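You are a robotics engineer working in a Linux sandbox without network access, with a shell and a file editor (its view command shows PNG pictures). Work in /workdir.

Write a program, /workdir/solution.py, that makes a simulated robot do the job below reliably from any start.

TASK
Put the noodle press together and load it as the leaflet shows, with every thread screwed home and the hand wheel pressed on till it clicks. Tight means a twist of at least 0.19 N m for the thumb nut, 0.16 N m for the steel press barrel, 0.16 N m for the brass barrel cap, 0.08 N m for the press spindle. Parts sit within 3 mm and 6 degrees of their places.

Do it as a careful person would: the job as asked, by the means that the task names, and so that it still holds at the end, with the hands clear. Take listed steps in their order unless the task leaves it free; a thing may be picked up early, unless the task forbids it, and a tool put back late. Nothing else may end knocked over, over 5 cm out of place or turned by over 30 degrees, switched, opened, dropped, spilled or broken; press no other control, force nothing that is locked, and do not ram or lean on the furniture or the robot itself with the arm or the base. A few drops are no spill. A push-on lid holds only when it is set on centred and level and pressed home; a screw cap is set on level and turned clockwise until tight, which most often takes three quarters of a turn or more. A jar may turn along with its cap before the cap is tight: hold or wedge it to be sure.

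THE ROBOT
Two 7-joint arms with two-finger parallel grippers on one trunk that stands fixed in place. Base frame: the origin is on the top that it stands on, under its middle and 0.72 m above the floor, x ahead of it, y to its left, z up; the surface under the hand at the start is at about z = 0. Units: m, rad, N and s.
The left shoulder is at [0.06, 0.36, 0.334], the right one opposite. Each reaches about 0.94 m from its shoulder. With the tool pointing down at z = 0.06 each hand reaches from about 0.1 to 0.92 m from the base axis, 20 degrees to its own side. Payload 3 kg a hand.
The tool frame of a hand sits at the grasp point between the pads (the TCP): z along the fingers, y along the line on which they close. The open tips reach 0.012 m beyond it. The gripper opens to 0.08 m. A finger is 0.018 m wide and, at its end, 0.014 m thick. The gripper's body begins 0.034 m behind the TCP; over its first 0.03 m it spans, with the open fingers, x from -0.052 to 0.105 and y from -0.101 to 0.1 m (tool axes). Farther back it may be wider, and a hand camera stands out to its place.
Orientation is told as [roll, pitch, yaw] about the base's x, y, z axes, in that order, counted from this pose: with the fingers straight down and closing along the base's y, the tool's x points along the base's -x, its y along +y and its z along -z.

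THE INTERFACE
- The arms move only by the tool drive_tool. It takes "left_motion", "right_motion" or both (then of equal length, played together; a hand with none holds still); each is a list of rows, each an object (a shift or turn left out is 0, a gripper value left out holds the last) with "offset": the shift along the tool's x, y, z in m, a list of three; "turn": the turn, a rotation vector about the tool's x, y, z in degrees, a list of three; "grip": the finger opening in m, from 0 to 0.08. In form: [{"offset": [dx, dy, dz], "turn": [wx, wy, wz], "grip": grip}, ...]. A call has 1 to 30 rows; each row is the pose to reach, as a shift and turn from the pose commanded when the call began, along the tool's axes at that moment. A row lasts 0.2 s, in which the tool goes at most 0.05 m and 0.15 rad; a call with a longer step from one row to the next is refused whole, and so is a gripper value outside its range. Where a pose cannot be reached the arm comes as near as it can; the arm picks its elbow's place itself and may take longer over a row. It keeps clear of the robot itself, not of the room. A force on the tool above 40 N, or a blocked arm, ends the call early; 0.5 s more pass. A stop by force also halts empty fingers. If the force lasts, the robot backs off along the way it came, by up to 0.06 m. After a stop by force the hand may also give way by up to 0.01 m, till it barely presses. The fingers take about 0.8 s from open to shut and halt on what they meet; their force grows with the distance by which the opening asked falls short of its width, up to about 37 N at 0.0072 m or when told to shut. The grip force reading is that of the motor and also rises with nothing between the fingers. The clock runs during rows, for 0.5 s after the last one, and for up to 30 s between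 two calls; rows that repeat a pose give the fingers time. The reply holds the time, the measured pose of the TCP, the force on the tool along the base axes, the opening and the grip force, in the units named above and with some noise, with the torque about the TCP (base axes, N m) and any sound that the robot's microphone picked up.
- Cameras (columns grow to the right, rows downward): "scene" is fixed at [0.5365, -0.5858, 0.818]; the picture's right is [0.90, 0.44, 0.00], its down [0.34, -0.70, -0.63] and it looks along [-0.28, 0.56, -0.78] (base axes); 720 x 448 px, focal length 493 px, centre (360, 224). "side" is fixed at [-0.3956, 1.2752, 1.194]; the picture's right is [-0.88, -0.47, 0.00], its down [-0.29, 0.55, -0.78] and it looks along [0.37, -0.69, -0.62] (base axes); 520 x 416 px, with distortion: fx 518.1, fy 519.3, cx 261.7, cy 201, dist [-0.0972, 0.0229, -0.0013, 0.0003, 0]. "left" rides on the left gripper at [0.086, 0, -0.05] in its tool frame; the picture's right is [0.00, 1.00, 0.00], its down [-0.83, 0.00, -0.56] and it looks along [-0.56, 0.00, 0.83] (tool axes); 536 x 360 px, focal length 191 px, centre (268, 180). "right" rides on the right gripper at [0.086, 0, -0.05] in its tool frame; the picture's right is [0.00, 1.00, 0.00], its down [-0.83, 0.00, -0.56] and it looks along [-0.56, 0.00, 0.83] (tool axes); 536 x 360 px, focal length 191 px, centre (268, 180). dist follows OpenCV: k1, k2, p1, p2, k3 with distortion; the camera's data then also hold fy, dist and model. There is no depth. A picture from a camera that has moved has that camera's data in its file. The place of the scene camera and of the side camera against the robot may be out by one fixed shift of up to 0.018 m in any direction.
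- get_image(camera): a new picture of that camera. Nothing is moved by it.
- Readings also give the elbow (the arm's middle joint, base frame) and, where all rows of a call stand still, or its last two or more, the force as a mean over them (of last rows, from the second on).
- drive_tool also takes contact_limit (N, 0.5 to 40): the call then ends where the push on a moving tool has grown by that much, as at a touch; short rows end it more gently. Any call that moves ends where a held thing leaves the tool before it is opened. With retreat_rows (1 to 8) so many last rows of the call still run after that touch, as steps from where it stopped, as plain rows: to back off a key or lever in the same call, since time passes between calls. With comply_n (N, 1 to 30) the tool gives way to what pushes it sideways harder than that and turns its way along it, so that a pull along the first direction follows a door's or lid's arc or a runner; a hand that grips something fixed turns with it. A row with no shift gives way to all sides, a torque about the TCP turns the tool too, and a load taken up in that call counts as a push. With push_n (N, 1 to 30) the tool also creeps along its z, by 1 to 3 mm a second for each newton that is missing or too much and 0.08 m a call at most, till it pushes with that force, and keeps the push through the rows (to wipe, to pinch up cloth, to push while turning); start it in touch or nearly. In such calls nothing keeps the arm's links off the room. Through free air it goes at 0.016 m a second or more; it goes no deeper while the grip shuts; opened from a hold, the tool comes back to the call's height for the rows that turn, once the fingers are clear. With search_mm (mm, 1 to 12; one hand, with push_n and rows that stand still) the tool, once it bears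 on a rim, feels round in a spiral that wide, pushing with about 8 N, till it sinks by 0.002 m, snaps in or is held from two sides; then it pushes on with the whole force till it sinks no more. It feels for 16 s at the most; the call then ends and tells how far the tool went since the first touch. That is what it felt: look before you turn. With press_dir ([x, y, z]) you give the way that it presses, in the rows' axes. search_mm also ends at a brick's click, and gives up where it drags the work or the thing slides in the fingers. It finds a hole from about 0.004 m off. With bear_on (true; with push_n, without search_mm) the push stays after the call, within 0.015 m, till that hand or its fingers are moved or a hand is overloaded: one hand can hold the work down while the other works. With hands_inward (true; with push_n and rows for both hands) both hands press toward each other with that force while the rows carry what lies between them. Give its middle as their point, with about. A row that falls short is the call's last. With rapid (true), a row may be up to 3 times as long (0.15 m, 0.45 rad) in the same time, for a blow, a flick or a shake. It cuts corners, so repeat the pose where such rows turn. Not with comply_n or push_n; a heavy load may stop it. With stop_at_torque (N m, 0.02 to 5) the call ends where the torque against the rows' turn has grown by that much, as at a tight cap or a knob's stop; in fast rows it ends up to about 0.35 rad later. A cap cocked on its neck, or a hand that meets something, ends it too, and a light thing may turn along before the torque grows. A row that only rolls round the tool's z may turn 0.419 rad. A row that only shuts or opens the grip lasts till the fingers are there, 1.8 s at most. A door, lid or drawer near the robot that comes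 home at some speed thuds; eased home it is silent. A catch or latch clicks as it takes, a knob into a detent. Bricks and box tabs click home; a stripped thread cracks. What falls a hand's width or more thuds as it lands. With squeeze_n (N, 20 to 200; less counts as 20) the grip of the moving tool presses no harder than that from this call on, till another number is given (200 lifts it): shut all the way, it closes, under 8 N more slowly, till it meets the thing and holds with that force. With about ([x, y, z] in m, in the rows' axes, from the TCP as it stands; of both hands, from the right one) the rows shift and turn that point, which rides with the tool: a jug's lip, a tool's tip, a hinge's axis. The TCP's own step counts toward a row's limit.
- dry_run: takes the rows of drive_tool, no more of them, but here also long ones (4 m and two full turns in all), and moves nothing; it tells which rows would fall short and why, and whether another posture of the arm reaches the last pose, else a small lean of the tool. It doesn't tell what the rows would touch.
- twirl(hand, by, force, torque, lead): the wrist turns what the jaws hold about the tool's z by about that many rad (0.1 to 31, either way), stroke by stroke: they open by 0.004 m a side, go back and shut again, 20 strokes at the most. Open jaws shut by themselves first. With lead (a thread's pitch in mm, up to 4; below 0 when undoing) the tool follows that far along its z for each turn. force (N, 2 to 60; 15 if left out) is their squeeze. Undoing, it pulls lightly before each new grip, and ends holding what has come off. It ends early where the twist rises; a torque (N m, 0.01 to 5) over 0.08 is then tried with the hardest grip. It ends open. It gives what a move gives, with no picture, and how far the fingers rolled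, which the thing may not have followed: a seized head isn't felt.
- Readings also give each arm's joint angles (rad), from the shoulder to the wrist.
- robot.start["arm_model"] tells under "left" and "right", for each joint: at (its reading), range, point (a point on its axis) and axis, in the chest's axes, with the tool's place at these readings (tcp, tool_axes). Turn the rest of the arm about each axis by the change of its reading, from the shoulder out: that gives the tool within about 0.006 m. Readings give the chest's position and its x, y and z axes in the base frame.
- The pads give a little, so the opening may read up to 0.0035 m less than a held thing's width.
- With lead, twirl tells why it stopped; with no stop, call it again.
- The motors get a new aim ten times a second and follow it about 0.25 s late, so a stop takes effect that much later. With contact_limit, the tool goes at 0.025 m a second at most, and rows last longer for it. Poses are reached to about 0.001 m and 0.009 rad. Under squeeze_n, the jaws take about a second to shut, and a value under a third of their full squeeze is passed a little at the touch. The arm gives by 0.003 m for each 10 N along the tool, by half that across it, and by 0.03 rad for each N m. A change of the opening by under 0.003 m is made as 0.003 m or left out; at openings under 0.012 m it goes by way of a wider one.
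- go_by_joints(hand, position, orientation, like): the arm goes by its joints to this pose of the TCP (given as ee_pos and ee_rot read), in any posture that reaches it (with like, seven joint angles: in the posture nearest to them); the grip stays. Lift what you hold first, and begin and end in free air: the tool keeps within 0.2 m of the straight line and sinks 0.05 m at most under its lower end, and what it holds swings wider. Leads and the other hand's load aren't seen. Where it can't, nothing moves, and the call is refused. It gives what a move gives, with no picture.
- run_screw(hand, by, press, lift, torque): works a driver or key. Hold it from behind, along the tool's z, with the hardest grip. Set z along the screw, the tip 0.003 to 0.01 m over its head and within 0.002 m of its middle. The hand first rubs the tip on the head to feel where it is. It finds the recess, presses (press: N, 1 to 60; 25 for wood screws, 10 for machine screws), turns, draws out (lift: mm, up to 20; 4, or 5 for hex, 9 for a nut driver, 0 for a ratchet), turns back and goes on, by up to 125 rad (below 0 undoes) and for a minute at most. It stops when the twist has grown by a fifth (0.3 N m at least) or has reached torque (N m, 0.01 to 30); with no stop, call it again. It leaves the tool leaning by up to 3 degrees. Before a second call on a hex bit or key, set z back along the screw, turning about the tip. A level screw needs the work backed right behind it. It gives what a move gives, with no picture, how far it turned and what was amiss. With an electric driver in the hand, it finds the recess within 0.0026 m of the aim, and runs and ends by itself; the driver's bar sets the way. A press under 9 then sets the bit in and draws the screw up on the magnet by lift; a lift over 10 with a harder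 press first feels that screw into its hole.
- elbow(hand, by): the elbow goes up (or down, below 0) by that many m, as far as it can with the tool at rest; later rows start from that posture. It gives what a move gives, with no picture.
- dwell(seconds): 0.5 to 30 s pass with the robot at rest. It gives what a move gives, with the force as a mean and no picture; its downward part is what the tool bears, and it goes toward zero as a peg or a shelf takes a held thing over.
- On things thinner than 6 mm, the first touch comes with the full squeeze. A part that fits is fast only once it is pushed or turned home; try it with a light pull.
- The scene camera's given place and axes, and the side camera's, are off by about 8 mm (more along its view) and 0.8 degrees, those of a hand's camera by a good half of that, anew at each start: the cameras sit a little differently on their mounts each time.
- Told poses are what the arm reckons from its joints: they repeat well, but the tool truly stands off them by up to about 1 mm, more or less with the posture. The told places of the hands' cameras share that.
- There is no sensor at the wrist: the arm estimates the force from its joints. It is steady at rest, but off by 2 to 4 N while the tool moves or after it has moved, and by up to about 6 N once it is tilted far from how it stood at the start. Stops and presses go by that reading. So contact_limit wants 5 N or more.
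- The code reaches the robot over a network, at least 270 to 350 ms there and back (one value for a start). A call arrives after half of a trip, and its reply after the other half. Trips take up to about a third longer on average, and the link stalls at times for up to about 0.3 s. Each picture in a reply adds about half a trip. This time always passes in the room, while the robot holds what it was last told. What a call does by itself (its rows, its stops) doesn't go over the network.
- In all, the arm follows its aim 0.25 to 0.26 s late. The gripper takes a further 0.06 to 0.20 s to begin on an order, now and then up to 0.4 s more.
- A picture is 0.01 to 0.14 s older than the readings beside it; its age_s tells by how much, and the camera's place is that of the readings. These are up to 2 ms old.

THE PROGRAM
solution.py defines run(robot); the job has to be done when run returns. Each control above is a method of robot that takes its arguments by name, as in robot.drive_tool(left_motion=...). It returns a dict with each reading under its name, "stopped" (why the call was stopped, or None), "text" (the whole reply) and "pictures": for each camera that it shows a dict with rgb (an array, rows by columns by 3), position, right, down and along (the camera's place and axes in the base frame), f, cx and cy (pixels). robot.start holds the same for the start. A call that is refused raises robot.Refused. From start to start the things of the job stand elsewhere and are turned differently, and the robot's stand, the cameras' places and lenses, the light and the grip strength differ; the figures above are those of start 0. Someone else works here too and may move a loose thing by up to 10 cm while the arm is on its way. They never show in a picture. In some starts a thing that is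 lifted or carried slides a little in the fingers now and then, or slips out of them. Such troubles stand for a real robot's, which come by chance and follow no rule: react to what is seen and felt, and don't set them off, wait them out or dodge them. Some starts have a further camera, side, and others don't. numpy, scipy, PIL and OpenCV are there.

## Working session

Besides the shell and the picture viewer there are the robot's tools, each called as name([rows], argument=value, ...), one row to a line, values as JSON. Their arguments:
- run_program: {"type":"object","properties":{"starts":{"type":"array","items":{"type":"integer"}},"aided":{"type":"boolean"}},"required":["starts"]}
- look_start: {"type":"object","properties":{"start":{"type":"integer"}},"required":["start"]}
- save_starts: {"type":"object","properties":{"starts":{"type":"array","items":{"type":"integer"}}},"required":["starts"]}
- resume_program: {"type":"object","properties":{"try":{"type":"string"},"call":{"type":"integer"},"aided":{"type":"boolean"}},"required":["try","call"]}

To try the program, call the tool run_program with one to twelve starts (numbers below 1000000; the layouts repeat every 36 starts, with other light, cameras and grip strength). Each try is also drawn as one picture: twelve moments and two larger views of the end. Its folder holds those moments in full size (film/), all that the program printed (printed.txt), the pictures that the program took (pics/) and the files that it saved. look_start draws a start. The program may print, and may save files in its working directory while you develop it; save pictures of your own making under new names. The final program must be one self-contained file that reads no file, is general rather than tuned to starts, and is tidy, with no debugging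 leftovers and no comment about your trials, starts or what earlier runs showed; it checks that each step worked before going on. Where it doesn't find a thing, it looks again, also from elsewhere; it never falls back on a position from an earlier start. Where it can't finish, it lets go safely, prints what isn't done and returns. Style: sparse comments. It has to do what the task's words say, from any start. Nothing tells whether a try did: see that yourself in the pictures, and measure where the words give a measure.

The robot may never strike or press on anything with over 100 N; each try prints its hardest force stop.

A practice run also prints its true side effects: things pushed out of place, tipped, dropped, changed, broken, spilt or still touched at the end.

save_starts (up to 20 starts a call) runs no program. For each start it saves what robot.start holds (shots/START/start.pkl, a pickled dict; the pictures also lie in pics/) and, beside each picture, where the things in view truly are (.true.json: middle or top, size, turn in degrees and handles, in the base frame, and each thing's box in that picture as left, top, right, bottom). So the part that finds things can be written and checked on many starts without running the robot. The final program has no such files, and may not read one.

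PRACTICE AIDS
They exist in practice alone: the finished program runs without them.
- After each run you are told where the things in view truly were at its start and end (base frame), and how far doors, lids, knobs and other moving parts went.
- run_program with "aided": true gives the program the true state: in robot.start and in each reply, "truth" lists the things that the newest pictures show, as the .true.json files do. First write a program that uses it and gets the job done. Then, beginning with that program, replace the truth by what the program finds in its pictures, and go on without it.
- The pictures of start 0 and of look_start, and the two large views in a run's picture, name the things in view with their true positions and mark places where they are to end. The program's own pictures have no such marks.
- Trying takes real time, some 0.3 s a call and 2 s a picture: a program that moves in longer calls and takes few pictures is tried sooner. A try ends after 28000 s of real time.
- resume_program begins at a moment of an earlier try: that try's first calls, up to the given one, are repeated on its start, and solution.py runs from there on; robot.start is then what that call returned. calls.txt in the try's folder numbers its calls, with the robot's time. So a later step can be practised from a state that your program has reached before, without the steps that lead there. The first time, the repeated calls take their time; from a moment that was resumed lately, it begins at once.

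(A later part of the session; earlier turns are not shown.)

```bash
cd /workdir && cat dev/vision.py dev/shapes.py
```

```text
class Lathe:
    """A turned solid from its outline of (radius, height) in mm; a single pair is only a drawn circle."""

    def __init__(self, *outline, at=(0, 0), smooth=()):
        self.outline, self.at = np.array(outline, float) / 1000, np.r_[at, 0] / 1000
        radius, height = self.outline.T
        self.low = self.at + [-radius.max(), -radius.max(), height.min()]
        self.high = self.at + [radius.max(), radius.max(), height.max()]
        self.section = np.zeros((int(np.ptp(height) / 2e-4) + 3, int(radius.max() / 2e-4) + 3), np.uint8)
        cv2.fillPoly(self.section, [np.round((self.outline - [0, height.min()]) / 2e-4 + [0, 1]).astype(np.int32)], 1)
        self.section = cv2.erode(self.section, np.ones((3, 3), np.uint8)) > 0
        points, tangents = [], []
        for i, (r, z) in enumerate(self.outline):
            if r > 0 and i not in smooth:
                a = np.linspace(0, 2 * np.pi, 4 * int(3 + r / 0.0019), endpoint=False)
                points.append(np.c_[r * np.cos(a), r * np.sin(a), 0 * a + z] + self.at)
                tangents.append(np.c_[-np.sin(a), np.cos(a), 0 * a])
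        self.creases = np.vstack(points), np.vstack(tangents)
        a = np.arange(16) * np.pi / 8
        self.skin = self.at + np.array([[r * np.cos(b), r * np.sin(b), z] for b in a
                                        for r, z in (self.outline + np.roll(self.outline, 1, 0)) / 2])

    def inside(self, points):
        row = np.round((points[..., 2] - self.low[2]) / 2e-4 + 1).astype(int)
        column = np.round(np.hypot(points[..., 0] - self.at[0], points[..., 1] - self.at[1]) / 2e-4).astype(int)
        return self.section[row.clip(0, len(self.section) - 1), column.clip(0, self.section.shape[1] - 1)]

    def edges(self, eye):
        out, eye = [self.creases], eye - self.at
        for (r0, z0), (r1, z1) in zip(self.outline, self.outline[1:]):
            if z1 - z0 > 0.0025 and r0 > 0:
                cosine = (r0 + (r1 - r0) / (z1 - z0) * (eye[2] - z0)) / max(np.hypot(eye[0], eye[1]), 1e-6)
                for a in np.arctan2(eye[1], eye[0]) + np.arccos(cosine) * np.array([-1, 1]) if abs(cosine) < 1 else ():
                    out.append(stroke(self.at + [r0 * np.cos(a), r0 * np.sin(a), z0],
                                      self.at + [r1 * np.cos(a), r1 * np.sin(a), z1]))
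        return [np.vstack(x) for x in zip(*out)]


class Block:
    """A box in mm from its half widths and heights, with a square hole of some half width from above."""

    def __init__(self, half, bottom, top, at=(0, 0), hole=0.0):
        self.at, self.hole = np.r_[at, 0] / 1000, hole / 1000
        self.low = self.at + np.r_[-half[0], -half[1], bottom] / 1000
        self.high = self.at + np.r_[half[0], half[1], top] / 1000
        lines = []
        for size in [half] + [(hole, hole)] * bool(hole):
            corners = np.array([[1, 1, 0], [-1, 1, 0], [-1, -1, 0], [1, -1, 0]]) * np.r_[size, 0] / 1000 + self.at
            for a, b in zip(corners, np.roll(corners, 1, 0)):
                lines.append(stroke(a + self.high[2] * UP, b + self.high[2] * UP))
                if size is half:
                    lines.append(stroke(a + self.low[2] * UP, b + self.low[2] * UP))
                    lines.append(stroke(a + self.low[2] * UP, a + self.high[2] * UP))
        self.creases = [np.vstack(x) for x in zip(*lines)]
        self.skin = 0.8 * self.creases[0][::4] * [1, 1, 0] + 0.2 * self.at + self.high[2] * UP

    def inside(self, points):
        within = ((points > self.low + 2e-4) & (points < self.high - 2e-4)).all(-1)
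        return within & (abs(points - self.at)[..., :2].max(-1) > self.hole + 2e-4) if self.hole else within

    def edges(self, eye):
        return self.creases


class Ramp:
    """A sheet in mm that rises along x from its front edge."""

    def __init__(self, half, depth, top):
        self.low, self.high = np.array([0, -half, 0]) / 1000, np.array([depth, half, top]) / 1000
        corners = np.array([[0, -half, 0], [0, half, 0], [depth, half, top], [depth, -half, top]]) / 1000
        self.creases = [np.vstack(x) for x in zip(*map(stroke, corners, np.roll(corners, 1, 0)))]
        self.skin = 0.98 * self.creases[0][::8] + 0.02 * corners.mean(0)

    def inside(self, points):
        return points[..., 2] < points[..., 0] * self.high[2] / self.high[0] - 5e-4

    def edges(self, eye):
        return self.creases


def stroke(a, b):
    count = int(np.linalg.norm(b - a) / 0.00243) + 1
    return a + (b - a) * (np.arange(count)[:, None] + 0.5) / count, np.tile(unit(b - a), (count, 1))


class Thing:
    """A shape at a pose; `free` holds the shifts and turns that a fit may give it, each as large as is likely."""

    def __init__(self, name, p, R=np.eye(3), shape=None):
        self.name, self.shape = name, shape or SHAPES[name]
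        self.p, self.R, self.sure = np.array(p, float), np.array(R, float), True
        self.free = ON_TABLE if name in ANGULAR or self.lying else ON_TABLE[:2]

    yaw = property(lambda self: np.arctan2(self.R[1, 0], self.R[0, 0]))
    axis = property(lambda self: self.R[:, 2])
    tilt = property(lambda self: np.arccos(np.clip(self.R[2, 2], -1, 1)))
    lying = property(lambda self: abs(self.R[2, 2]) < 0.85)
    middle = property(lambda self: self.at((self.shape[0].low + self.shape[0].high) / 2))

    def at(self, local):
        return self.p + np.asarray(local, float) @ self.R.T

    def cloud(self):
        return self.at(np.vstack([solid.creases[0] for solid in self.shape]))

    def blocks(self):
        if self.name == 'leaflet':
            slope = unit(self.R @ np.cross(self.shape[0].high * [1, 0, 1], [0, 1, 0]))
            return [prism(self.cloud(), self.yaw, np.r_[slope, slope @ self.p])]
        return [prism(self.at(solid.creases[0]), self.yaw) for solid in self.shape]

    def covers(self, other):
        return np.linalg.norm(self.middle - other.middle) < 0.3 and clearance(self.blocks(), other.middle[None], 0) < 0.002

    def moved(self, twist):
        self.p = self.p + twist[:3]
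        self.R = Rotation.from_rotvec(twist[3:]).as_matrix() @ self.R

    def hides(self, points, eye):
        points, eye = (points - self.p) @ self.R, (eye - self.p) @ self.R
        length = np.linalg.norm(eye - points, axis=1)
        rays = (eye - points) / length[:, None] + 1e-12
        hidden = np.zeros(len(points), bool)
        for solid in self.shape:
            a, b = (solid.low - points) / rays, (solid.high - points) / rays
            enter, leave = np.minimum(a, b).max(1).clip(3e-4), np.minimum(np.maximum(a, b).min(1), length)
            hit = np.flatnonzero((leave > enter) & ~hidden)
            steps = np.linspace(enter[hit], leave[hit], 40, axis=1)
            hidden[hit] = solid.inside(points[hit, None] + steps[..., None] * rays[hit, None]).any(1)
        return hidden

    def visible(self, eye, others=(), framed=None):
        edges = [solid.edges((eye - self.p) @ self.R) for solid in self.shape]
        points, tangents = (np.vstack(x) for x in zip(*edges))
        points, tangents = self.at(points), tangents @ self.R.T
        keep = framed(points) if framed else np.ones(len(points), bool)
        for thing in (self, *others):
            keep[keep] = ~thing.hides(points[keep], eye)
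        return points[keep], tangents[keep]

    def colours(self, view, others=()):
        """The logarithms of the colours that a view shows on the thing, against those of the table."""
        points = self.at(np.vstack([solid.skin for solid in self.shape]))
        points = points[view.shows(points)]
        for thing in (self, *view.fingers, *others):
            points = points[~thing.hides(points, view.eye)]
        pixels = np.round(view.project(points)).astype(int)
        return np.log((view.rgb[pixels[:, 1], pixels[:, 0]] + 10.0) / (view.lens.grey + 10))

    def outline(self, view, others=()):
        """Points on the edges that a view can see, with the edges' normals in the picture."""
        points, tangents = self.visible(view.eye, (*view.fingers, *others), view.shows)
        along = view.project(points + 1e-4 * tangents) - view.project(points)
        length = np.linalg.norm(along, axis=1)
        keep = length > 0.3e-4 * view.f / np.linalg.norm(points - view.eye, axis=1)
        return points[keep], (along[:, ::-1] * [-1, 1])[keep] / length[keep, None]


class Lens:
    """How a camera truly sits against its told place: a shift and a turn along the picture's axes."""

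    def __init__(self):
        self.error, self.grey, self.tuned = np.zeros(6), np.ones(3), False


class View:
    def __init__(self, picture, lens, mount=None, opening=0.08):
        self.rgb, self.lens = picture['rgb'], lens
        self.f, self.centre = picture['f'], np.array([picture['cx'], picture['cy']]) - 0.5
        self.told = np.array(picture['position'])
        self.told_axes = picture_axes(picture)
        self.fingers = ()
        if mount is not None:
            self.R = self.told_axes @ mount[1].T
            self.p = self.told - self.R @ mount[0]
            self.fingers = (Thing('fingers', self.p, self.R, finger_shape(opening * 1000)),)
        self.soft = cv2.GaussianBlur(np.sqrt(self.rgb.astype(np.float32) + 12), (0, 0), 0.7)
        gx, gy = (cv2.Sobel(self.soft, cv2.CV_32F, *order, scale=1 / 8) for order in ((1, 0), (0, 1)))
        power = (gx * gx + gy * gy).sum(2)
        self.noise = max(float(np.sqrt(np.percentile(power, 30))), 0.015)
        scale = cv2.dilate(power, np.ones((3, 3), np.uint8)) + (3 * self.noise + 0.03) ** 2
        grain = np.dstack([(gx * gx - gy * gy).sum(2) / scale, 2 * (gx * gy).sum(2) / scale])
        self.grain = cv2.GaussianBlur(grain, (0, 0), 0.5)

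    eye = property(lambda self: self.told + self.told_axes @ self.lens.error[:3])
    axes = property(lambda self: self.told_axes @ Rotation.from_rotvec(self.lens.error[3:]).as_matrix())

    def project(self, points):
        local = (points - self.eye) @ self.axes
        return self.centre + self.f * local[..., :2] / local[..., 2:].clip(1e-3)

    def shows(self, points, border=4):
        pixels = self.project(points)
        return ((pixels > border) & (pixels < np.array(self.rgb.shape[1::-1]) - 1 - border)).all(-1)

    def rays(self, pixels):
        rays = np.concatenate([(pixels - self.centre) / self.f, np.ones_like(pixels[..., :1])], -1) @ self.axes.T
        return rays / np.linalg.norm(rays, axis=-1, keepdims=True)

    def sharpness(self, z):
        """For each pixel, how finely it shows a level plane; 0 on the fingers and at the picture's rim."""
        rows, columns = self.rgb.shape[:2]
        rays = self.rays(np.dstack(np.meshgrid(np.arange(3.5, columns, 8), np.arange(3.5, rows, 8))))
        fine = rays[..., 2].clip(None, 0) ** 4 * (0.3 / max(self.eye[2] - z, 0.1)) ** 2 / (rays @ self.axes[:, 2])
        fine = cv2.resize(fine.astype(np.float32), (columns, rows))
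        for hand in self.fingers:
            for solid in hand.shape:
                cv2.fillConvexPoly(fine, cv2.convexHull(self.project(hand.at(solid.creases[0])).astype(np.int32)), 0)
        return cv2.erode(fine, np.ones((7, 7), np.uint8), borderValue=0)

    def plain(self):
        """1 where the picture shows bare table: no edges and the table's colour."""
        red, green, blue = cv2.split(np.log(self.soft ** 2 / (self.lens.grey + 12).astype(np.float32)))
        smooth = cv2.blur(cv2.magnitude(*cv2.split(self.grain)), (3, 3)) < 0.3
        return (smooth & (abs(red - green) < 0.12) & (abs(green - blue) < 0.15) & (green > -0.65)).astype(np.float32)

    def pixel_size(self, point):
        return (point - self.eye) @ self.axes[:, 2] / self.f

    def lens_levers(self, points, lever):
        return -np.c_[lever @ self.told_axes, np.cross(points - self.eye, lever) @ self.axes]

    def offsets(self, points, normals, reach):
        """How far along each normal the picture's nearest clear edge lies, and how clear it is."""
        steps = np.arange(-reach - 1.5, reach + 1.6, 0.5)
        pixels = self.project(points)[:, None] + steps[:, None] * normals[:, None]
        aside = (normals[:, ::-1] * [1, -1])[:, None]
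        profile = sum(sample(self.soft, pixels + k * aside) for k in (-0.8, 0, 0.8)) / 3
        slope = np.linalg.norm(profile[:, 2:] - profile[:, :-2], axis=2)
        before, here, after, steps = slope[:, :-2], slope[:, 1:-1], slope[:, 2:], steps[2:-2]
        clear = here ** 2 / (here ** 2 + (3 * self.noise + 0.05) ** 2)
        worth = ((here >= before) & (here > after)) * clear * here ** 0.3 * np.exp(-0.7 * (steps / reach) ** 2)
        rows, best = np.arange(len(points)), worth.argmax(1)
        a, b, c = before[rows, best], here[rows, best], after[rows, best]
        offset = steps[best] + 0.25 * ((a - c) / np.minimum(a - 2 * b + c, -1e-6)).clip(-1, 1)
        return offset, clear[rows, best] * (worth[rows, best] > 0)


def sample(image, pixels):
    pixels = np.asarray(pixels, np.float32)
    flat = pixels.reshape(len(pixels), -1, 2)
    values = cv2.remap(image, flat, None, cv2.INTER_LINEAR, borderMode=cv2.BORDER_REPLICATE)
    return values.reshape(pixels.shape[:-1] + image.shape[2:])


def finger_shape(opening):
    return [Block((24, 102), -60, -34)] + [
        Block((11, half), low, high, at=(0, s * (opening / 2 + middle))) for s in (-1, 1)
        for half, middle, low, high in ((8, 7, -10, 13.5), (10, 14, -24, -10), (14, 15, -45, -24))]


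def pulls(thing, view, others, reach):
    """For each edge point: its pull in pixels, its weight, and how the picture moves along the normal with it."""
    points, normals = thing.outline(view, others)
    if len(points) < 8:
        return None
    offset, weight = view.offsets(points, normals, reach)
    local = (points - view.eye) @ view.axes
    lever = np.c_[normals, -(normals * local[:, :2]).sum(1) / local[:, 2]] * view.f / local[:, 2:]
    return points, offset, weight, lever @ view.axes.T


def adjust(things, views, others=(), reaches=(3, 2, 1.5, 1.5), lenses=()):
    """Draws the things' edges onto those of the pictures, moving the things and the given lenses."""
    sizes = [len(thing.free) for thing in things] + [6] * len(lenses)
    slots = [slice(end - size, end) for size, end in zip(sizes, np.cumsum(sizes))]
    total = np.zeros(sum(sizes))
    for slot, lens in zip(slots[len(things):], lenses):
        total[slot] = lens.error / LENS_SPREAD
    for reach in reaches:
        rows, wanted, weights = [], [], []
        for view in views:
            for thing, slot in zip(things, slots):
                found = pulls(thing, view, [x for x in others if x is not thing], reach)
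                if found is None:
                    continue
                points, offset, weight, lever = found
                row = np.zeros((len(points), len(total)))
                row[:, slot] = np.c_[lever, np.cross(points - thing.p, lever)] @ thing.free.T
                if view.lens in lenses:
                    row[:, slots[len(things) + lenses.index(view.lens)]] = view.lens_levers(points, lever) * LENS_SPREAD
                rows.append(row), wanted.append(offset), weights.append(weight)
        if not rows:
            return
        rows, wanted, weights = np.vstack(rows), np.concatenate(wanted), np.concatenate(weights)
        step = np.zeros(len(total))
        for _ in range(6):
            weighted = rows.T * weights / (1 + ((rows @ step - wanted) / (0.3 * reach)) ** 2)
            step = np.linalg.solve(weighted @ rows + np.eye(len(total)), weighted @ wanted - total)
        total += step
        for thing, slot in zip(things, slots):
            thing.moved(step[slot] @ thing.free)
        for slot, lens in zip(slots[len(things):], lenses):
            lens.error = total[slot] * LENS_SPREAD


def agreement(thing, views, others=(), shifts=np.zeros((1, 3)), most=400):
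    """How well the pictures' edges run along the thing's, for each of some shifts of it: about 0 to 0.8."""
    total, count = np.zeros(len(shifts)), 0
    for view in views:
        points, normals = thing.outline(view, others)
        if len(points) < 8:
            continue
        keep = np.linspace(0, len(points) - 1, min(most, len(points))).astype(int)
        points, (nx, ny) = points[keep], normals[keep].T
        grain = sample(view.grain, view.project(points[:, None] + shifts))
        weight = len(normals) / view.pixel_size(thing.p)
        total += weight * np.einsum('nsk,nk->s', grain, np.c_[nx * nx - ny * ny, 2 * nx * ny]) / len(points)
        count += weight
    return total / max(count, 1e-9)


def grid(first, second, radius, step):
    a = np.arange(-int(radius / step), int(radius / step) + 1) * step
    u, v = (x.ravel() for x in np.meshgrid(a, a))
    keep = np.hypot(u, v) <= radius
    return u[keep, None] * first + v[keep, None] * second


def search(thing, views, radius, turns=(0.0,), others=()):
    """Slides and turns a thing over the table to where it fits best; gives the agreement there."""
    step = max(1.2 * min(view.pixel_size(thing.p) for view in views), radius / 25)
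    shifts = grid(*np.eye(3)[:2], radius, step)
    R, best = thing.R, (-1.0, 0, thing.R)
    for angle in turns:
        thing.R = turn(2, angle) @ R
        score = agreement(thing, views, others, shifts, 120)
        if score.max() > best[0]:
            best = score.max(), shifts[score.argmax()], thing.R
    thing.p, thing.R = thing.p + best[1], best[2]
    adjust([thing], views, others)
    return agreement(thing, views, others)[0]


ON_TABLE = np.array([[0.01, 0, 0, 0, 0, 0], [0, 0.01, 0, 0, 0, 0], [0, 0, 0, 0, 0, 0.2]])
LENS_SPREAD = np.array([0.004, 0.004, 0.005, 0.007, 0.007, 0.007])
ANGULAR = ('base', 'bridge', 'rack', 'leg', 'leaflet')
SPAN = 0.068
SHAPES = {
    'base': [Block((83, 50.5), 0, 10), Lathe((34.3, 10), (38.2, 10), (38.2, 13.2), (34.3, 13.2)),
             *(Block((11.3, 11.3), 10, 30, at=(x, 0), hole=7.3) for x in (-68, 68))],
    'leaflet': [Ramp(210, 218, 242)],
    'rack': [Block((75, 24), 0, 5), *(Block((13.8, 13.8), 5, 22, at=(x, 0), hole=9.1) for x in (-50, 0, 50))],
    'dish': [Lathe((0, 0), (33, 0), (44, 16), (44, 22), (41, 22), (41, 16.3), (30.6, 4.3), (0, 4.3))],
    'leg': [Block((7, 7), 0, 63), Lathe((0, 63), (4, 63), (4, 85.5), (0, 85.5))],
    'bridge': [Lathe((18, 0), (32, 0), (32, 9), (25.5, 9), (25.5, 19.5), (22.7, 19.5), (22.7, 9), (18, 9)),
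               *(Block((27, 13), 0, 9, at=(x, 0)) for x in (-56, 56)), *(Lathe((4.4, 9), at=(x, 0)) for x in (-68, 68))],
    'nut': [Lathe((4.1, 0), (8, 0), (8, 5), (13.15, 5), (13.15, 15), (4.1, 15))],
    'die': [Lathe((0, 0), (22, 0), (22, 7.5), (0, 7.5))],
    'ring': [Lathe((18.6, 0), (22, 0), (22, 7.5), (18.6, 7.5))],
    'barrel': [Lathe((18.5, 0), (29, 0), (29, 17.3), (22.6, 17.3), (22.6, 64), (19.9, 64), (18.5, 62.2), smooth=(0,))],
    'dough': [Lathe((0, 0), (15, 0), (16.8, 2.5), (16.8, 31.3), (14.7, 34), (0, 34), smooth=(1, 3))],
    'piston': [Lathe((0, 0), (18, 0), (18, 11.2), (7.9, 11.2), (7.9, 21.8), (0, 21.8))],
    'cap': [Lathe((6.3, 0), (27, 0), (27, 15.6), (11.9, 15.6), (11.9, 26), (7.1, 26), (6.3, 24.4), smooth=(0,))],
    'spindle': [Lathe((0, 0), (5.7, 0), (5.7, 36.3), (12.1, 36.3), (12.1, 47.8), (3.6, 47.8), (3.6, 59), (0, 59), smooth=(2, 5))],
    'wheel': [Lathe((0, 0), (26.3, 0), (26.3, 14.5), (8.2, 17), (0, 17))],
}
# How well a thing's edges usually show, and its colour against the table: log red/green, green/blue and brightness.
LOOKS = {'base': (0.38, 0, 0.01, 0.05), 'leaflet': (0.45, 0.04, 0.05, 0.17), 'rack': (0.35, 0.22, 0.28, -0.35),
         'dish': (0.5, -0.31, 0.48, -0.31), 'leg': (0.35, 0, 0, 0), 'bridge': (0.45, -0.29, -0.22, -0.35),
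         'nut': (0.55, 0.23, 0.69, -0.28), 'die': (0.66, 0.22, 0.69, -0.23), 'ring': (0.6, 0.82, 0.12, -0.55),
         'barrel': (0.4, 0, 0, -0.16), 'dough': (0.46, 0.035, 0.07, 0.4), 'piston': (0.46, 0.24, 0.32, -0.19),
         'cap': (0.53, 0.24, 0.77, -0.36), 'spindle': (0.27, 0, 0, -0.24), 'wheel': (0.5, 0.01, 0.19, -0.67)}
TURNS = {'leaflet': np.radians(np.arange(-10, 11)), 'base': np.arange(60) * np.pi / 60, 'rack': np.arange(60) * np.pi / 60,
         'bridge': np.arange(48) * np.pi / 48}
# The tilts in degrees at which a part comes to rest, other than upright.
LIES = {'leg': (90,), 'nut': (90, 180), 'barrel': (98, 180), 'dough': (90,), 'piston': (90, 134, 180), 'cap': (90, 180),
        'spindle': (80, 97), 'wheel': (90, 180)}


def resting(name, point, tilt=0, yaw=0.0):
    """A thing that rests at some tilt with its middle over a point."""
    thing = Thing(name, [0, 0, 0], turn(2, yaw) @ turn(1, np.radians(tilt)))
    thing.p = point - np.r_[thing.middle[:2], thing.cloud()[:, 2].min()] if tilt else np.array(point, float)
    return thing
```

```bash
cd /workdir && cat dev/find.py
```

```text
def features(view):
    spots, marks = cv2.SIFT_create(1200, contrastThreshold=0.025).detectAndCompute(view.rgb.mean(2).astype(np.uint8), None)
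    if len(spots) < 2:
        return np.zeros((2, 2)), np.zeros((2, 128))
    return np.array([spot.pt for spot in spots]) - 0.25, np.sqrt(marks / marks.sum(1, keepdims=True))


def meeting(a, b, here, there):
    """By how many pixels the rays of two views miss each other, and how far from the nearer camera that is."""
    first, second, base = a.rays(here), b.rays(there), b.eye - a.eye
    normal = np.cross(first, second)
    square = (normal ** 2).sum(1) + 1e-9
    depths = [(np.cross(base, ray) * normal).sum(1) / square for ray in (second, first)]
    return a.f * (normal @ base) / np.sqrt(square) / np.hypot(*depths), np.minimum(*depths)


def calibrate(views, lenses):
    """Finds how the cameras sit, from the spots that several views share."""
    pairs = []
    for (a, (here, first)), (b, (there, second)) in combinations([(view, features(view)) for view in views], 2):
        unlike = 1 - first @ second.T
        best, two = unlike.argmin(1), np.sort(unlike, 1)[:, :2]
        keep = (unlike.argmin(0)[best] == np.arange(len(best))) & (two[:, 0] < 0.65 * two[:, 1])
        here, there = here[keep], there[best[keep]]
        miss, depth = meeting(a, b, here, there)
        keep = (abs(miss) < 20) & (depth > 0.12) & (np.linalg.norm(here - there, axis=1) > 3)
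        pairs.append((a, b, here[keep], there[keep]))

    def misses(errors):
        for lens, error in zip(lenses, errors.reshape(-1, 6)):
            lens.error = error * LENS_SPREAD
        return np.concatenate([meeting(*pair)[0] for pair in pairs])

    errors = np.zeros(6 * len(lenses))
    for scale in (8, 4, 2, 1, 0.6, 0.6):
        miss, step = misses(errors), 0 * errors
        slope = np.stack([misses(errors + 1e-3 * e) - miss for e in np.eye(len(errors))], 1) / 1e-3
        for _ in range(5):
            weighted = slope.T / (scale ** 2 + (miss + slope @ step) ** 2)
            step = -np.linalg.solve(weighted @ slope + np.eye(len(errors)), weighted @ miss + errors)
        errors += step
    misses(errors)


class Chart:
    """What several views show of a part of the table, on a grid."""
    CELL, SLICE, BORDER = 0.002, 0.0037, 110

    def __init__(self, views, low, high):
        self.views, self.low = views, np.array(low[:2], float)
        self.shape = tuple(int(n) for n in (np.array(high[:2]) - self.low) / self.CELL)
        self.fields = {}
        self.weights = [view.sharpness(0.01) for view in views]

    def flat(self, view, image, z):
        """A view's image as it would lie on the level plane at some height."""
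        plane = np.array([[0, self.CELL, self.low[0]], [self.CELL, 0, self.low[1]], [0, 0, z]]) - np.outer(view.eye, [0, 0, 1])
        camera = np.array([[view.f, 0, view.centre[0]], [0, view.f, view.centre[1]], [0, 0, 1]])
        return cv2.warpPerspective(image, camera @ view.axes.T @ plane, self.shape[::-1],
                                   flags=cv2.INTER_LINEAR | cv2.WARP_INVERSE_MAP)

    def field(self, level):
        """The edges that the views agree on at one height: cosine and sine of their doubled angles, in 127ths."""
        if level not in self.fields:
            total, weights = np.zeros(self.shape, np.complex64), np.full(self.shape, 0.3, np.float32)
            for view, weight in zip(self.views, self.weights):
                soft, weight, clear = (self.flat(view, x, level * self.SLICE) for x in (view.soft, weight, cv2.magnitude(*cv2.split(view.grain))))
                gy, gx = (cv2.Sobel(soft, cv2.CV_32F, *order) for order in ((1, 0), (0, 1)))
                way = cv2.transform(gx * gx - gy * gy, np.ones((1, 3))) + 2j * cv2.transform(gx * gy, np.ones((1, 3)))
                total += way * (weight * clear / (abs(way) + 1e-6))
                weights += weight
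            self.fields[level] = [np.pad((127 * cv2.GaussianBlur(x / weights, (0, 0), 0.6)).round().astype(np.int8), self.BORDER)
                                  for x in (total.real, total.imag)]
        return self.fields[level]

    def votes(self, thing, turns, stride):
        """How well a thing fits at each place of the grid, and at which of some turns."""
        points, tangents = [], []
        for a in np.arange(6) * np.pi / 3:
            p, t = thing.visible(thing.p + [0.12 * np.cos(a), 0.12 * np.sin(a), 0.3])
            keep = (abs(t[:, 2]) < 0.8) & (p[:, 2] < (0.03 if thing.name == 'leaflet' else 0.07))
            points.append(p[keep] - thing.p * [1, 1, 0]), tangents.append(t[keep])
        picked = np.random.default_rng(0).permutation(sum(map(len, points)))[:140]
        points, tangents = np.vstack(points)[picked], np.vstack(tangents)[picked]
        best = which = np.full(np.zeros(self.shape)[::stride, ::stride].shape, -127.0 * len(points), np.float32)
        for angle in turns:
            cells = np.round(points @ turn(2, angle).T / [self.CELL, self.CELL, self.SLICE]).astype(int)
            double = (2 * (np.arctan2(tangents[:, 1], tangents[:, 0]) + angle) + np.pi).astype(np.float32)
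            score = np.zeros_like(best)
            for (i, j, level), *factors in zip(cells + [self.BORDER, self.BORDER, 0], np.cos(double), np.sin(double)):
                for field, factor in zip(self.field(level), factors):
                    score += np.multiply(field[i:i + self.shape[0]:stride, j:j + self.shape[1]:stride], factor, dtype=np.float32)
            which, best = np.where(score > best, angle, which), np.maximum(score, best)
        return best / (127 * len(points)), which

    def candidates(self, thing):
        """Likely poses of a thing that rests like this one, the best first."""
        turns = TURNS.get(thing.name, np.arange(36) * np.pi / 18 if thing.lying else [0.0])
        stride = 2 if thing.name in TURNS else 1
        score, angle = self.votes(thing, turns, stride)
        window = np.ones((15, 101) if thing.name == 'leaflet' else (12 // stride + 1,) * 2, np.uint8)
        peaks = np.argwhere((score == cv2.dilate(score, window)) & (score > 0.06))
        for i, j in sorted(peaks, key=lambda peak: -score[tuple(peak)]):
            p = np.r_[self.low + self.CELL * stride * np.array([i, j]), thing.p[2]]
            yield Thing(thing.name, p, turn(2, angle[i, j]) @ thing.R)

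    def find(self, name, known, tilts=(0,), count=1, near=None, floor=0.0, least=0.5):
        """The things of a kind that show best, apart from known ones; those far from a given point count for less."""
        def far(thing):
            return 0 if near is None else max(np.linalg.norm(thing.p - near) - 0.45, 0)

        found = []
        for tilt in tilts:
            model, rough = resting(name, floor * UP, tilt), []
            fresh = (x for x in self.candidates(model) if far(x) < 0.2 and not any(other.covers(x) for other in known))
            for thing in islice(fresh, 60 if model.lying else 10):
                views = self.views if name == 'leaflet' else facing(thing, self.views, 5)
                others = [x for x in known if np.linalg.norm(x.middle - thing.p) < 0.1 + 0.25 * (x.name == 'leaflet')]
                if name == 'leaflet':
                    slides = np.arange(-0.25, 0.25, 0.002)[:, None] * thing.R[:, 1]
                    thing.p += slides[agreement(thing, views, (), slides, 100).argmax()]
                if views:
                    rough.append((likeness(thing, views, others) - 2 * far(thing), thing, views, others))
            for _, thing, views, others in sorted(rough, key=lambda x: -x[0])[:count + (11 if model.lying else 5)]:
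                search(thing, views, 0.009 if model.lying else 0.004, np.arange(-4, 5) * 0.06 if model.lying else (0,), others)
                thing.score = likeness(thing, views, others) - 2 * far(thing)
                found.append(thing)
        out = []
        for thing in sorted(found, key=lambda x: -x.score):
            if thing.score > least and not any(other.covers(thing) for other in out):
                out.append(thing)
        return out[:count]

    def clutter(self, known):
        """Blocks round whatever else stands on the table: the space through which no view shows bare table."""
        plain = [cv2.erode(view.plain(), np.ones((2, 2))) * (weight > 0) for view, weight in zip(self.views, self.weights)]
        standing, blocks = np.ones(self.shape, np.uint8), []
        for thing in known:
            outline = cv2.convexHull(((thing.cloud()[:, 1::-1] - self.low[::-1]) / self.CELL).astype(np.int32))
            cv2.polylines(cv2.fillConvexPoly(standing, outline, 0), [outline], True, 0, 13)
        for levels, top in (((0.005, 0.012), 0.035), ((0.022, 0.032, 0.042), 0.1)):
            for z in levels:
                standing &= sum(self.flat(view, mask, z) for view, mask in zip(self.views, plain)) < 0.9
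            standing = cv2.morphologyEx(standing, cv2.MORPH_OPEN, np.ones((3, 3), np.uint8))
            for i, j in np.ndindex(*(n // 30 + 1 for n in self.shape)):
                cells = np.argwhere(standing[30 * i:30 * i + 30, 30 * j:30 * j + 30]) + [30 * i, 30 * j]
                if len(cells):
                    blocks.append(prism(np.c_[self.low + self.CELL * cells, np.full(len(cells), top)]))
        return blocks


def facing(thing, views, count):
    """The nearest views that have a thing's middle in sight."""
    middle = thing.middle[None]
    views = [view for view in views if view.shows(middle, 12)[0] and not view.fingers[0].hides(middle, view.eye)[0]]
    return sorted(views, key=lambda view: np.linalg.norm(view.eye - middle))[:count]


def likeness(thing, views, others=()):
    """How well edges and colour match a thing at its pose: about 1 where it is, under a half where it is not."""
    colours = np.vstack([thing.colours(view, others) for view in views])
    if len(colours) < 5:
        return 0.0
    usual, *tint = LOOKS[thing.name]
    red, green, blue = np.median(colours, 0)
    spread = 0.3 * np.abs(tint) + [0.07, 0.1, 0.8 if thing.p[2] > 0.03 else 0.35]
    off = ([red - green, green - blue, (red + green + blue) / 3] - np.array(tint)) / spread
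    return agreement(thing, views, others)[0] / usual * np.exp(-0.15 * (off ** 2).sum())


def racked(rack, views):
    """Legs for the sockets of the rack, those that show best first."""
    legs = [Thing('leg', rack.at([x, 0, 0.005]), rack.R) for x in (-0.05, 0, 0.05)]
    for leg in legs:
        leg.score = min(agreement(leg, facing(leg, views, 6), [rack])[0] / 0.23, 1)
    return sorted(legs, key=lambda leg: -leg.score)


def perched(like, heights, views, others):
    """The best pose near that of a thing, for one that may be tipped and rest on others at about one of some heights."""
    views, guesses = facing(like, views, 4), []
    shifts = np.vstack([grid(*np.eye(3)[:2], 0.036, 0.002) + z * UP for z in (-0.003, 0, 0.003)])
    tips = [np.eye(3)] + [lean(turn(2, way)[0], angle) for angle in (0.15, 0.3, 0.45) for way in np.arange(8) * np.pi / 4]
    spins = np.arange(-3, 4) * 0.08 if like.name == 'bridge' else (0,)
    for z, tip, spin in product(heights, tips[:9] if len(spins) > 1 else tips, spins):
        thing = Thing(like.name, like.p + z * UP, tip @ turn(2, spin) @ like.R)
        scores = agreement(thing, views, others, shifts, 60)
        thing.p, thing.score = thing.p + shifts[scores.argmax()], scores.max()
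        guesses.append(thing)
    guesses = sorted(guesses, key=lambda x: -x.score)[:10] if views else []
    for thing in guesses:
        thing.free = np.diag([0.003, 0.003, 0.003, 0.08, 0.08, 0.08 * (thing.name in ANGULAR)])
        adjust([thing], views, others)
        thing.score = likeness(thing, views, others)
    return sorted(guesses, key=lambda x: -x.score)[:1]
```

```bash
cd /workdir && cat dev/bench.py
```

```text
CIRCLE = np.arange(24) * np.pi / 12
TABLE = (-0.08, -0.95), (0.7, 0.95)
FLOOR = block([0, 0, 1, 0])
FIXTURES = [block([-1, 0, 0, -0.74]), prism([[-0.112, -0.03, 0.1], [-0.112, 0.03, 0], [0.052, -0.03, 0], [0.052, 0.03, 0]]),
            prism([[x, y, 0.055] for x in (-0.055, 0.035) for y in (-0.045, 0.045)])]
UNSEEN = [block([0, 0, 1, 0.11]), block([0, 0, 1, 0.25], [-0.74, 0, 0.67, -0.318]), block([-1, 0, 0, -0.78])]
SURVEY = ((-0.9, 0.36, 0.24, 0, 0.45), (-0.1, 0.36, 0.24, 0, 0.45), (0.7, 0.36, 0.24, 0, 0.45), (1.3, 0.36, 0.24, 0, 0.45),
          (1.1, 0.42, 0.24, 3, 0), (0.6, 0.46, 0.26, 3, 0), (-0.2, 0.42, 0.26, 3, 0), (-0.9, 0.42, 0.24, 1.5, 0.2))


class Bench:
    """The robot and what it knows of the table."""

    def __init__(self, robot):
        self.robot, self.last, self.sounds = robot, robot.start, ''
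        self.arms = [Arm(self, side) for side in ('left', 'right')]
        self.room, self.things, self.active, self.surveys = UNSEEN, [], None, 0

    def call(self, name, **arguments):
        try:
            self.last = getattr(self.robot, name)(**arguments)
        except self.robot.Refused as refusal:
            raise Setback(f'{name} was refused: {refusal}') from None
        self.sounds += ''.join(line for line in self.last['text'].split('\n') if line.startswith('heard'))
        return self.last

    def ask(self, name, **arguments):
        return getattr(self.robot, name)(**arguments)['text']

    def picture(self, arm):
        return self.robot.get_image(camera=arm.side)['pictures'][arm.side]

    def look(self, arm):
        return View(self.picture(arm), arm.lens, arm.mount, arm.opening)

    def named(self, name):
        return next(thing for thing in self.things if thing.name == name)

    def around(self, thing):
        return [x for x in self.things if x is not thing and np.linalg.norm(x.middle - thing.middle) < 0.15 + 0.2 * (x.name == 'leaflet')]

    def blocks(self, *skipped):
        skipped += tuple(arm.held for arm in self.arms)
        return np.array(self.room + [b for thing in self.things if thing not in skipped for b in thing.blocks()])

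    def park(self, arm):
        if np.linalg.norm(arm.p - arm.poses(PARKED)[0][0]) > 0.02 and not arm.travel(PARKED, [*self.blocks(), FLOOR]):
            raise Setback(f'the {arm.side} arm has no way to its rest')

    def rank(self, arm, options, blocks, opening, graze=0.0):
        """(cost, posture, poses) for those lists of poses that the arm can go through with the hand clear, or all but at the last."""
        balls, out = hand_balls(opening), []
        for poses in options:
            p, R = (np.array(x) for x in zip(*poses))
            gaps = np.minimum(hand_gap(p, R, blocks, balls), 4 * hand_gap(p, R, [FLOOR], balls[balls[:, 2] < -0.03]) - 0.01)
            q, cost = arm.posture(poses, blocks) if gaps[0] > 0.0005 and gaps[-1] > 0.0005 - graze else (None, None)
            if q is not None:
                out.append((cost + 3 * max(0, 1 - gaps.min() / 0.02) ** 2 + 3000 * max(0, 0.0005 - gaps[-1]) + arm.failures, q, poses))
        return sorted(out, key=lambda option: option[0])

    def choose(self, options, blocks, opening):
        """The arm that suits some options best, with its ranking of them."""
        ranked = {arm: self.rank(arm, options, blocks, opening) for arm in self.arms}
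        return min(ranked.items(), key=lambda x: (x[1][0][0] if x[1] else np.inf) + 2 * (x[0] is not self.active))

    def go(self, arm, ranked, grip=None, needed=True):
        """Takes the hand to the first pose of the best option that proves to be in reach; gives that option's poses."""
        if ranked:
            self.park(arm.twin)
            self.active = arm
        for _, q, poses in sorted(ranked, key=lambda option: option[0] + 0.15 * abs(option[1] - arm.q).max())[:8]:
            if arm.travel(q, [*self.blocks(), FLOOR], poses[1:], grip):
                return poses
        if needed:
            arm.failures += 2
            raise Setback(f'the {arm.side} arm found no way')

    def sight(self, arm, rolls=1):
        """Views from where the hand is, and from there with the hand rolled round its own axis."""
        p, R, q = arm.p, arm.R, arm.q
        arm.line(rest=1)
        views, sides, balls = [self.look(arm)], set(), np.vstack([hand_balls(arm.opening), arm.load])
        for angle in (1.6, -1.6, 1.1, -1.1, 0.7, -0.7):
            Q = q + np.linspace(0, -arm.outward * angle, 9)[:, None] * np.eye(7)[6]
            if len(sides) < rolls and (angle > 0) not in sides and arm.low[6] + 0.2 < Q[-1, 6] < arm.high[6] - 0.2 \
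                    and arm.gaps(Q, [], arm.twin.q)[0].min() > 0.015 and hand_gap(*arm.poses(Q), [*self.blocks(), FLOOR], balls).min() > 0.008:
                sides.add(angle > 0)
                arm.roll(angle)
                views.append(self.look(arm))
                arm.roll(-angle)
        if sides:
            arm.move(p, R)
        return views

    def survey(self):
        """Views of the whole table from both hands, from other places each time."""
        room, self.room, views = self.room, UNSEEN, []
        try:
            for arm in self.arms:
                self.park(arm.twin)
                shots, self.active = [], arm
                for swing, radius, z, roll, tilt in SURVEY:
                    way = -arm.outward * swing + 0.3 * np.sin(2 * self.surveys)
                    pose = arm.shoulder * [1, 1, 0] + [radius * np.cos(way), radius * np.sin(way), z], down(way - arm.outward * roll) @ turn(1, tilt)
                    q, _ = arm.posture([pose], self.blocks())
                    if q is not None and arm.travel(q, self.blocks(), grip=0.08):
                        arm.line(rest=1)
                        shots.append((self.picture(arm), arm.p, arm.R))
                if arm.mount is None:
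                    arm.mount, arm.shift, arm.skew = mounting(shots)
                    arm.lens.grey = np.median([shot[0]['rgb'][:240:8, ::8] for shot in shots], axis=(0, 1, 2))
                views += [View(shot[0], arm.lens, arm.mount) for shot in shots]
        finally:
            self.room, self.surveys = room, self.surveys + 1
        return views

    def overlook(self, point):
        """Views of the table round a point, from four sides."""
        views = []
        for way in np.arange(4) * np.pi / 2:
            options = [[(point * [1, 1, 0] + turn(2, way + aside) @ [-reach, 0, z], down(way + aside) @ turn(1, tilt))]
                       for aside in (-0.5, 0, 0.5) for z in (0.24, 0.27) for reach, tilt in ((0.03, 0), (0.1, 0), (0.12, 0.45), (0.2, 0.45))]
            if self.go(self.active, self.rank(self.active, options, self.blocks(), 0.08), 0.08, False):
                views += self.sight(self.active, 0)
        return views

    def peer(self, point):
        """Views of a point from close by."""
        for distance, tilt in ((0.08, 0), (0.1, 0.5), (0.15, 0), (0.15, 0.7)):
            hands = [down(yaw) @ turn(1, tilt) for yaw in CIRCLE[::2]]
            if self.go(*self.choose([[(point - distance * R[:, 2], R)] for R in hands], self.blocks(), 0.08), 0.08, False):
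                return self.sight(self.active, 2)
        return []

    def explore(self):
        """Finds the base plate, the leaflets, the parts and the room that other things take up."""
        for arm in self.arms:
            arm.line(np.r_[min(arm.p[0], 0.58) if arm.p[2] > 0.29 else arm.p[0], arm.p[1], max(arm.p[2], 0.37)])
        for arm in sorted(self.arms, key=lambda arm: -arm.outward * arm.p[1]):
            self.park(arm)
        views, lenses = self.survey(), [arm.lens for arm in self.arms]
        calibrate(views, lenses)
        chart = Chart(views, *TABLE)
        things = chart.find('base', [])
        if not things:
            raise Setback('the base plate was not found')
        base = things[0]
        things += chart.find('leaflet', things, count=4, least=0.6)
        for name in ('rack', 'bridge', 'dish', 'ring', 'cap', 'die', 'nut', 'wheel', 'piston', 'dough', 'barrel', 'spindle'):
            things += chart.find(name, things, LIES[name] if name == 'spindle' else (0,), 1 + (name == 'nut'), base.p)
            if name in ('dish', 'barrel'):
                adjust([x for x in things if x.name != 'leaflet'], views, lenses=lenses)
        things += [leg for rack in things if rack.name == 'rack' for leg in racked(rack, views)[:2]]
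        chart = Chart(views, (-0.08, base.p[1] - 0.62), (0.7, base.p[1] + 0.62))
        beyond = [block([0, 0, 1, 0.11], [0, -side, 0, -0.62 - side * base.p[1]]) for side in (-1, 1)]
        self.things, self.room = things, FIXTURES + beyond + chart.clutter(things)

    def tune(self, arm):
        """Measures the camera's place on the hand more finely, from close above the base plate or a large part."""
        for target in [x for x in self.things if x.name in ('base', 'bridge', 'dish', 'cap') and not arm.lens.tuned]:
            options = [[(target.p + z * UP, down(yaw)) for z in (0.15, 0.075)] for yaw in CIRCLE]
            ranked = [(cost + abs(q[6] + 0.8), q, poses) for cost, q, poses in self.rank(arm, options, self.blocks(), 0.08) if cost < 4]
            views = []
            for pose in self.go(arm, ranked, 0.08, False) or ():
                arm.move(*pose)
                views += self.sight(arm, 2)
            if views:
                near = [x for x in self.things if x.name not in ('leaflet', 'leg', 'spindle') and np.linalg.norm(x.p - target.p) < 0.3]
                adjust(near, views, [x for x in self.things if x.name in ('leaflet', 'leg', 'barrel')], (4, 3, 2, 1.5, 1.5), [arm.lens])
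                arm.lens.tuned = True
                return

    def refit(self, thing, views, radius=0.004, tips=False):
        """Corrects a thing's pose from views of it; gives its likeness there."""
        others, turning = self.around(thing), thing.lying or thing.name in ANGULAR
        if radius:
            thing.free = ON_TABLE if turning else ON_TABLE[:2]
            turns = np.arange(-8, 9) * 0.05 if radius > 0.01 else np.arange(-3, 4) * 0.03
            search(thing, views, radius, turns if turning else (0,), others)
        free = [np.r_[0.003 * axis, 0, 0, 0] for axis in np.eye(3)[:2]] + [np.r_[0, 0, 0.001 * (len(views) > 1) + 1e-5, 0, 0, 0]]
        free += [np.r_[0, 0, 0, 0.05 * UP]] * bool(turning)
        if thing.lying:
            free += [np.r_[0, 0, 0, 0.03 * unit(np.cross(thing.axis, UP))]]
        elif tips:
            free += [np.r_[0, 0, 0, 0.02 * axis] for axis in np.eye(3)[:2]]
        thing.free = np.array(free)
        adjust([thing], views, others)
        return likeness(thing, views, others)
```

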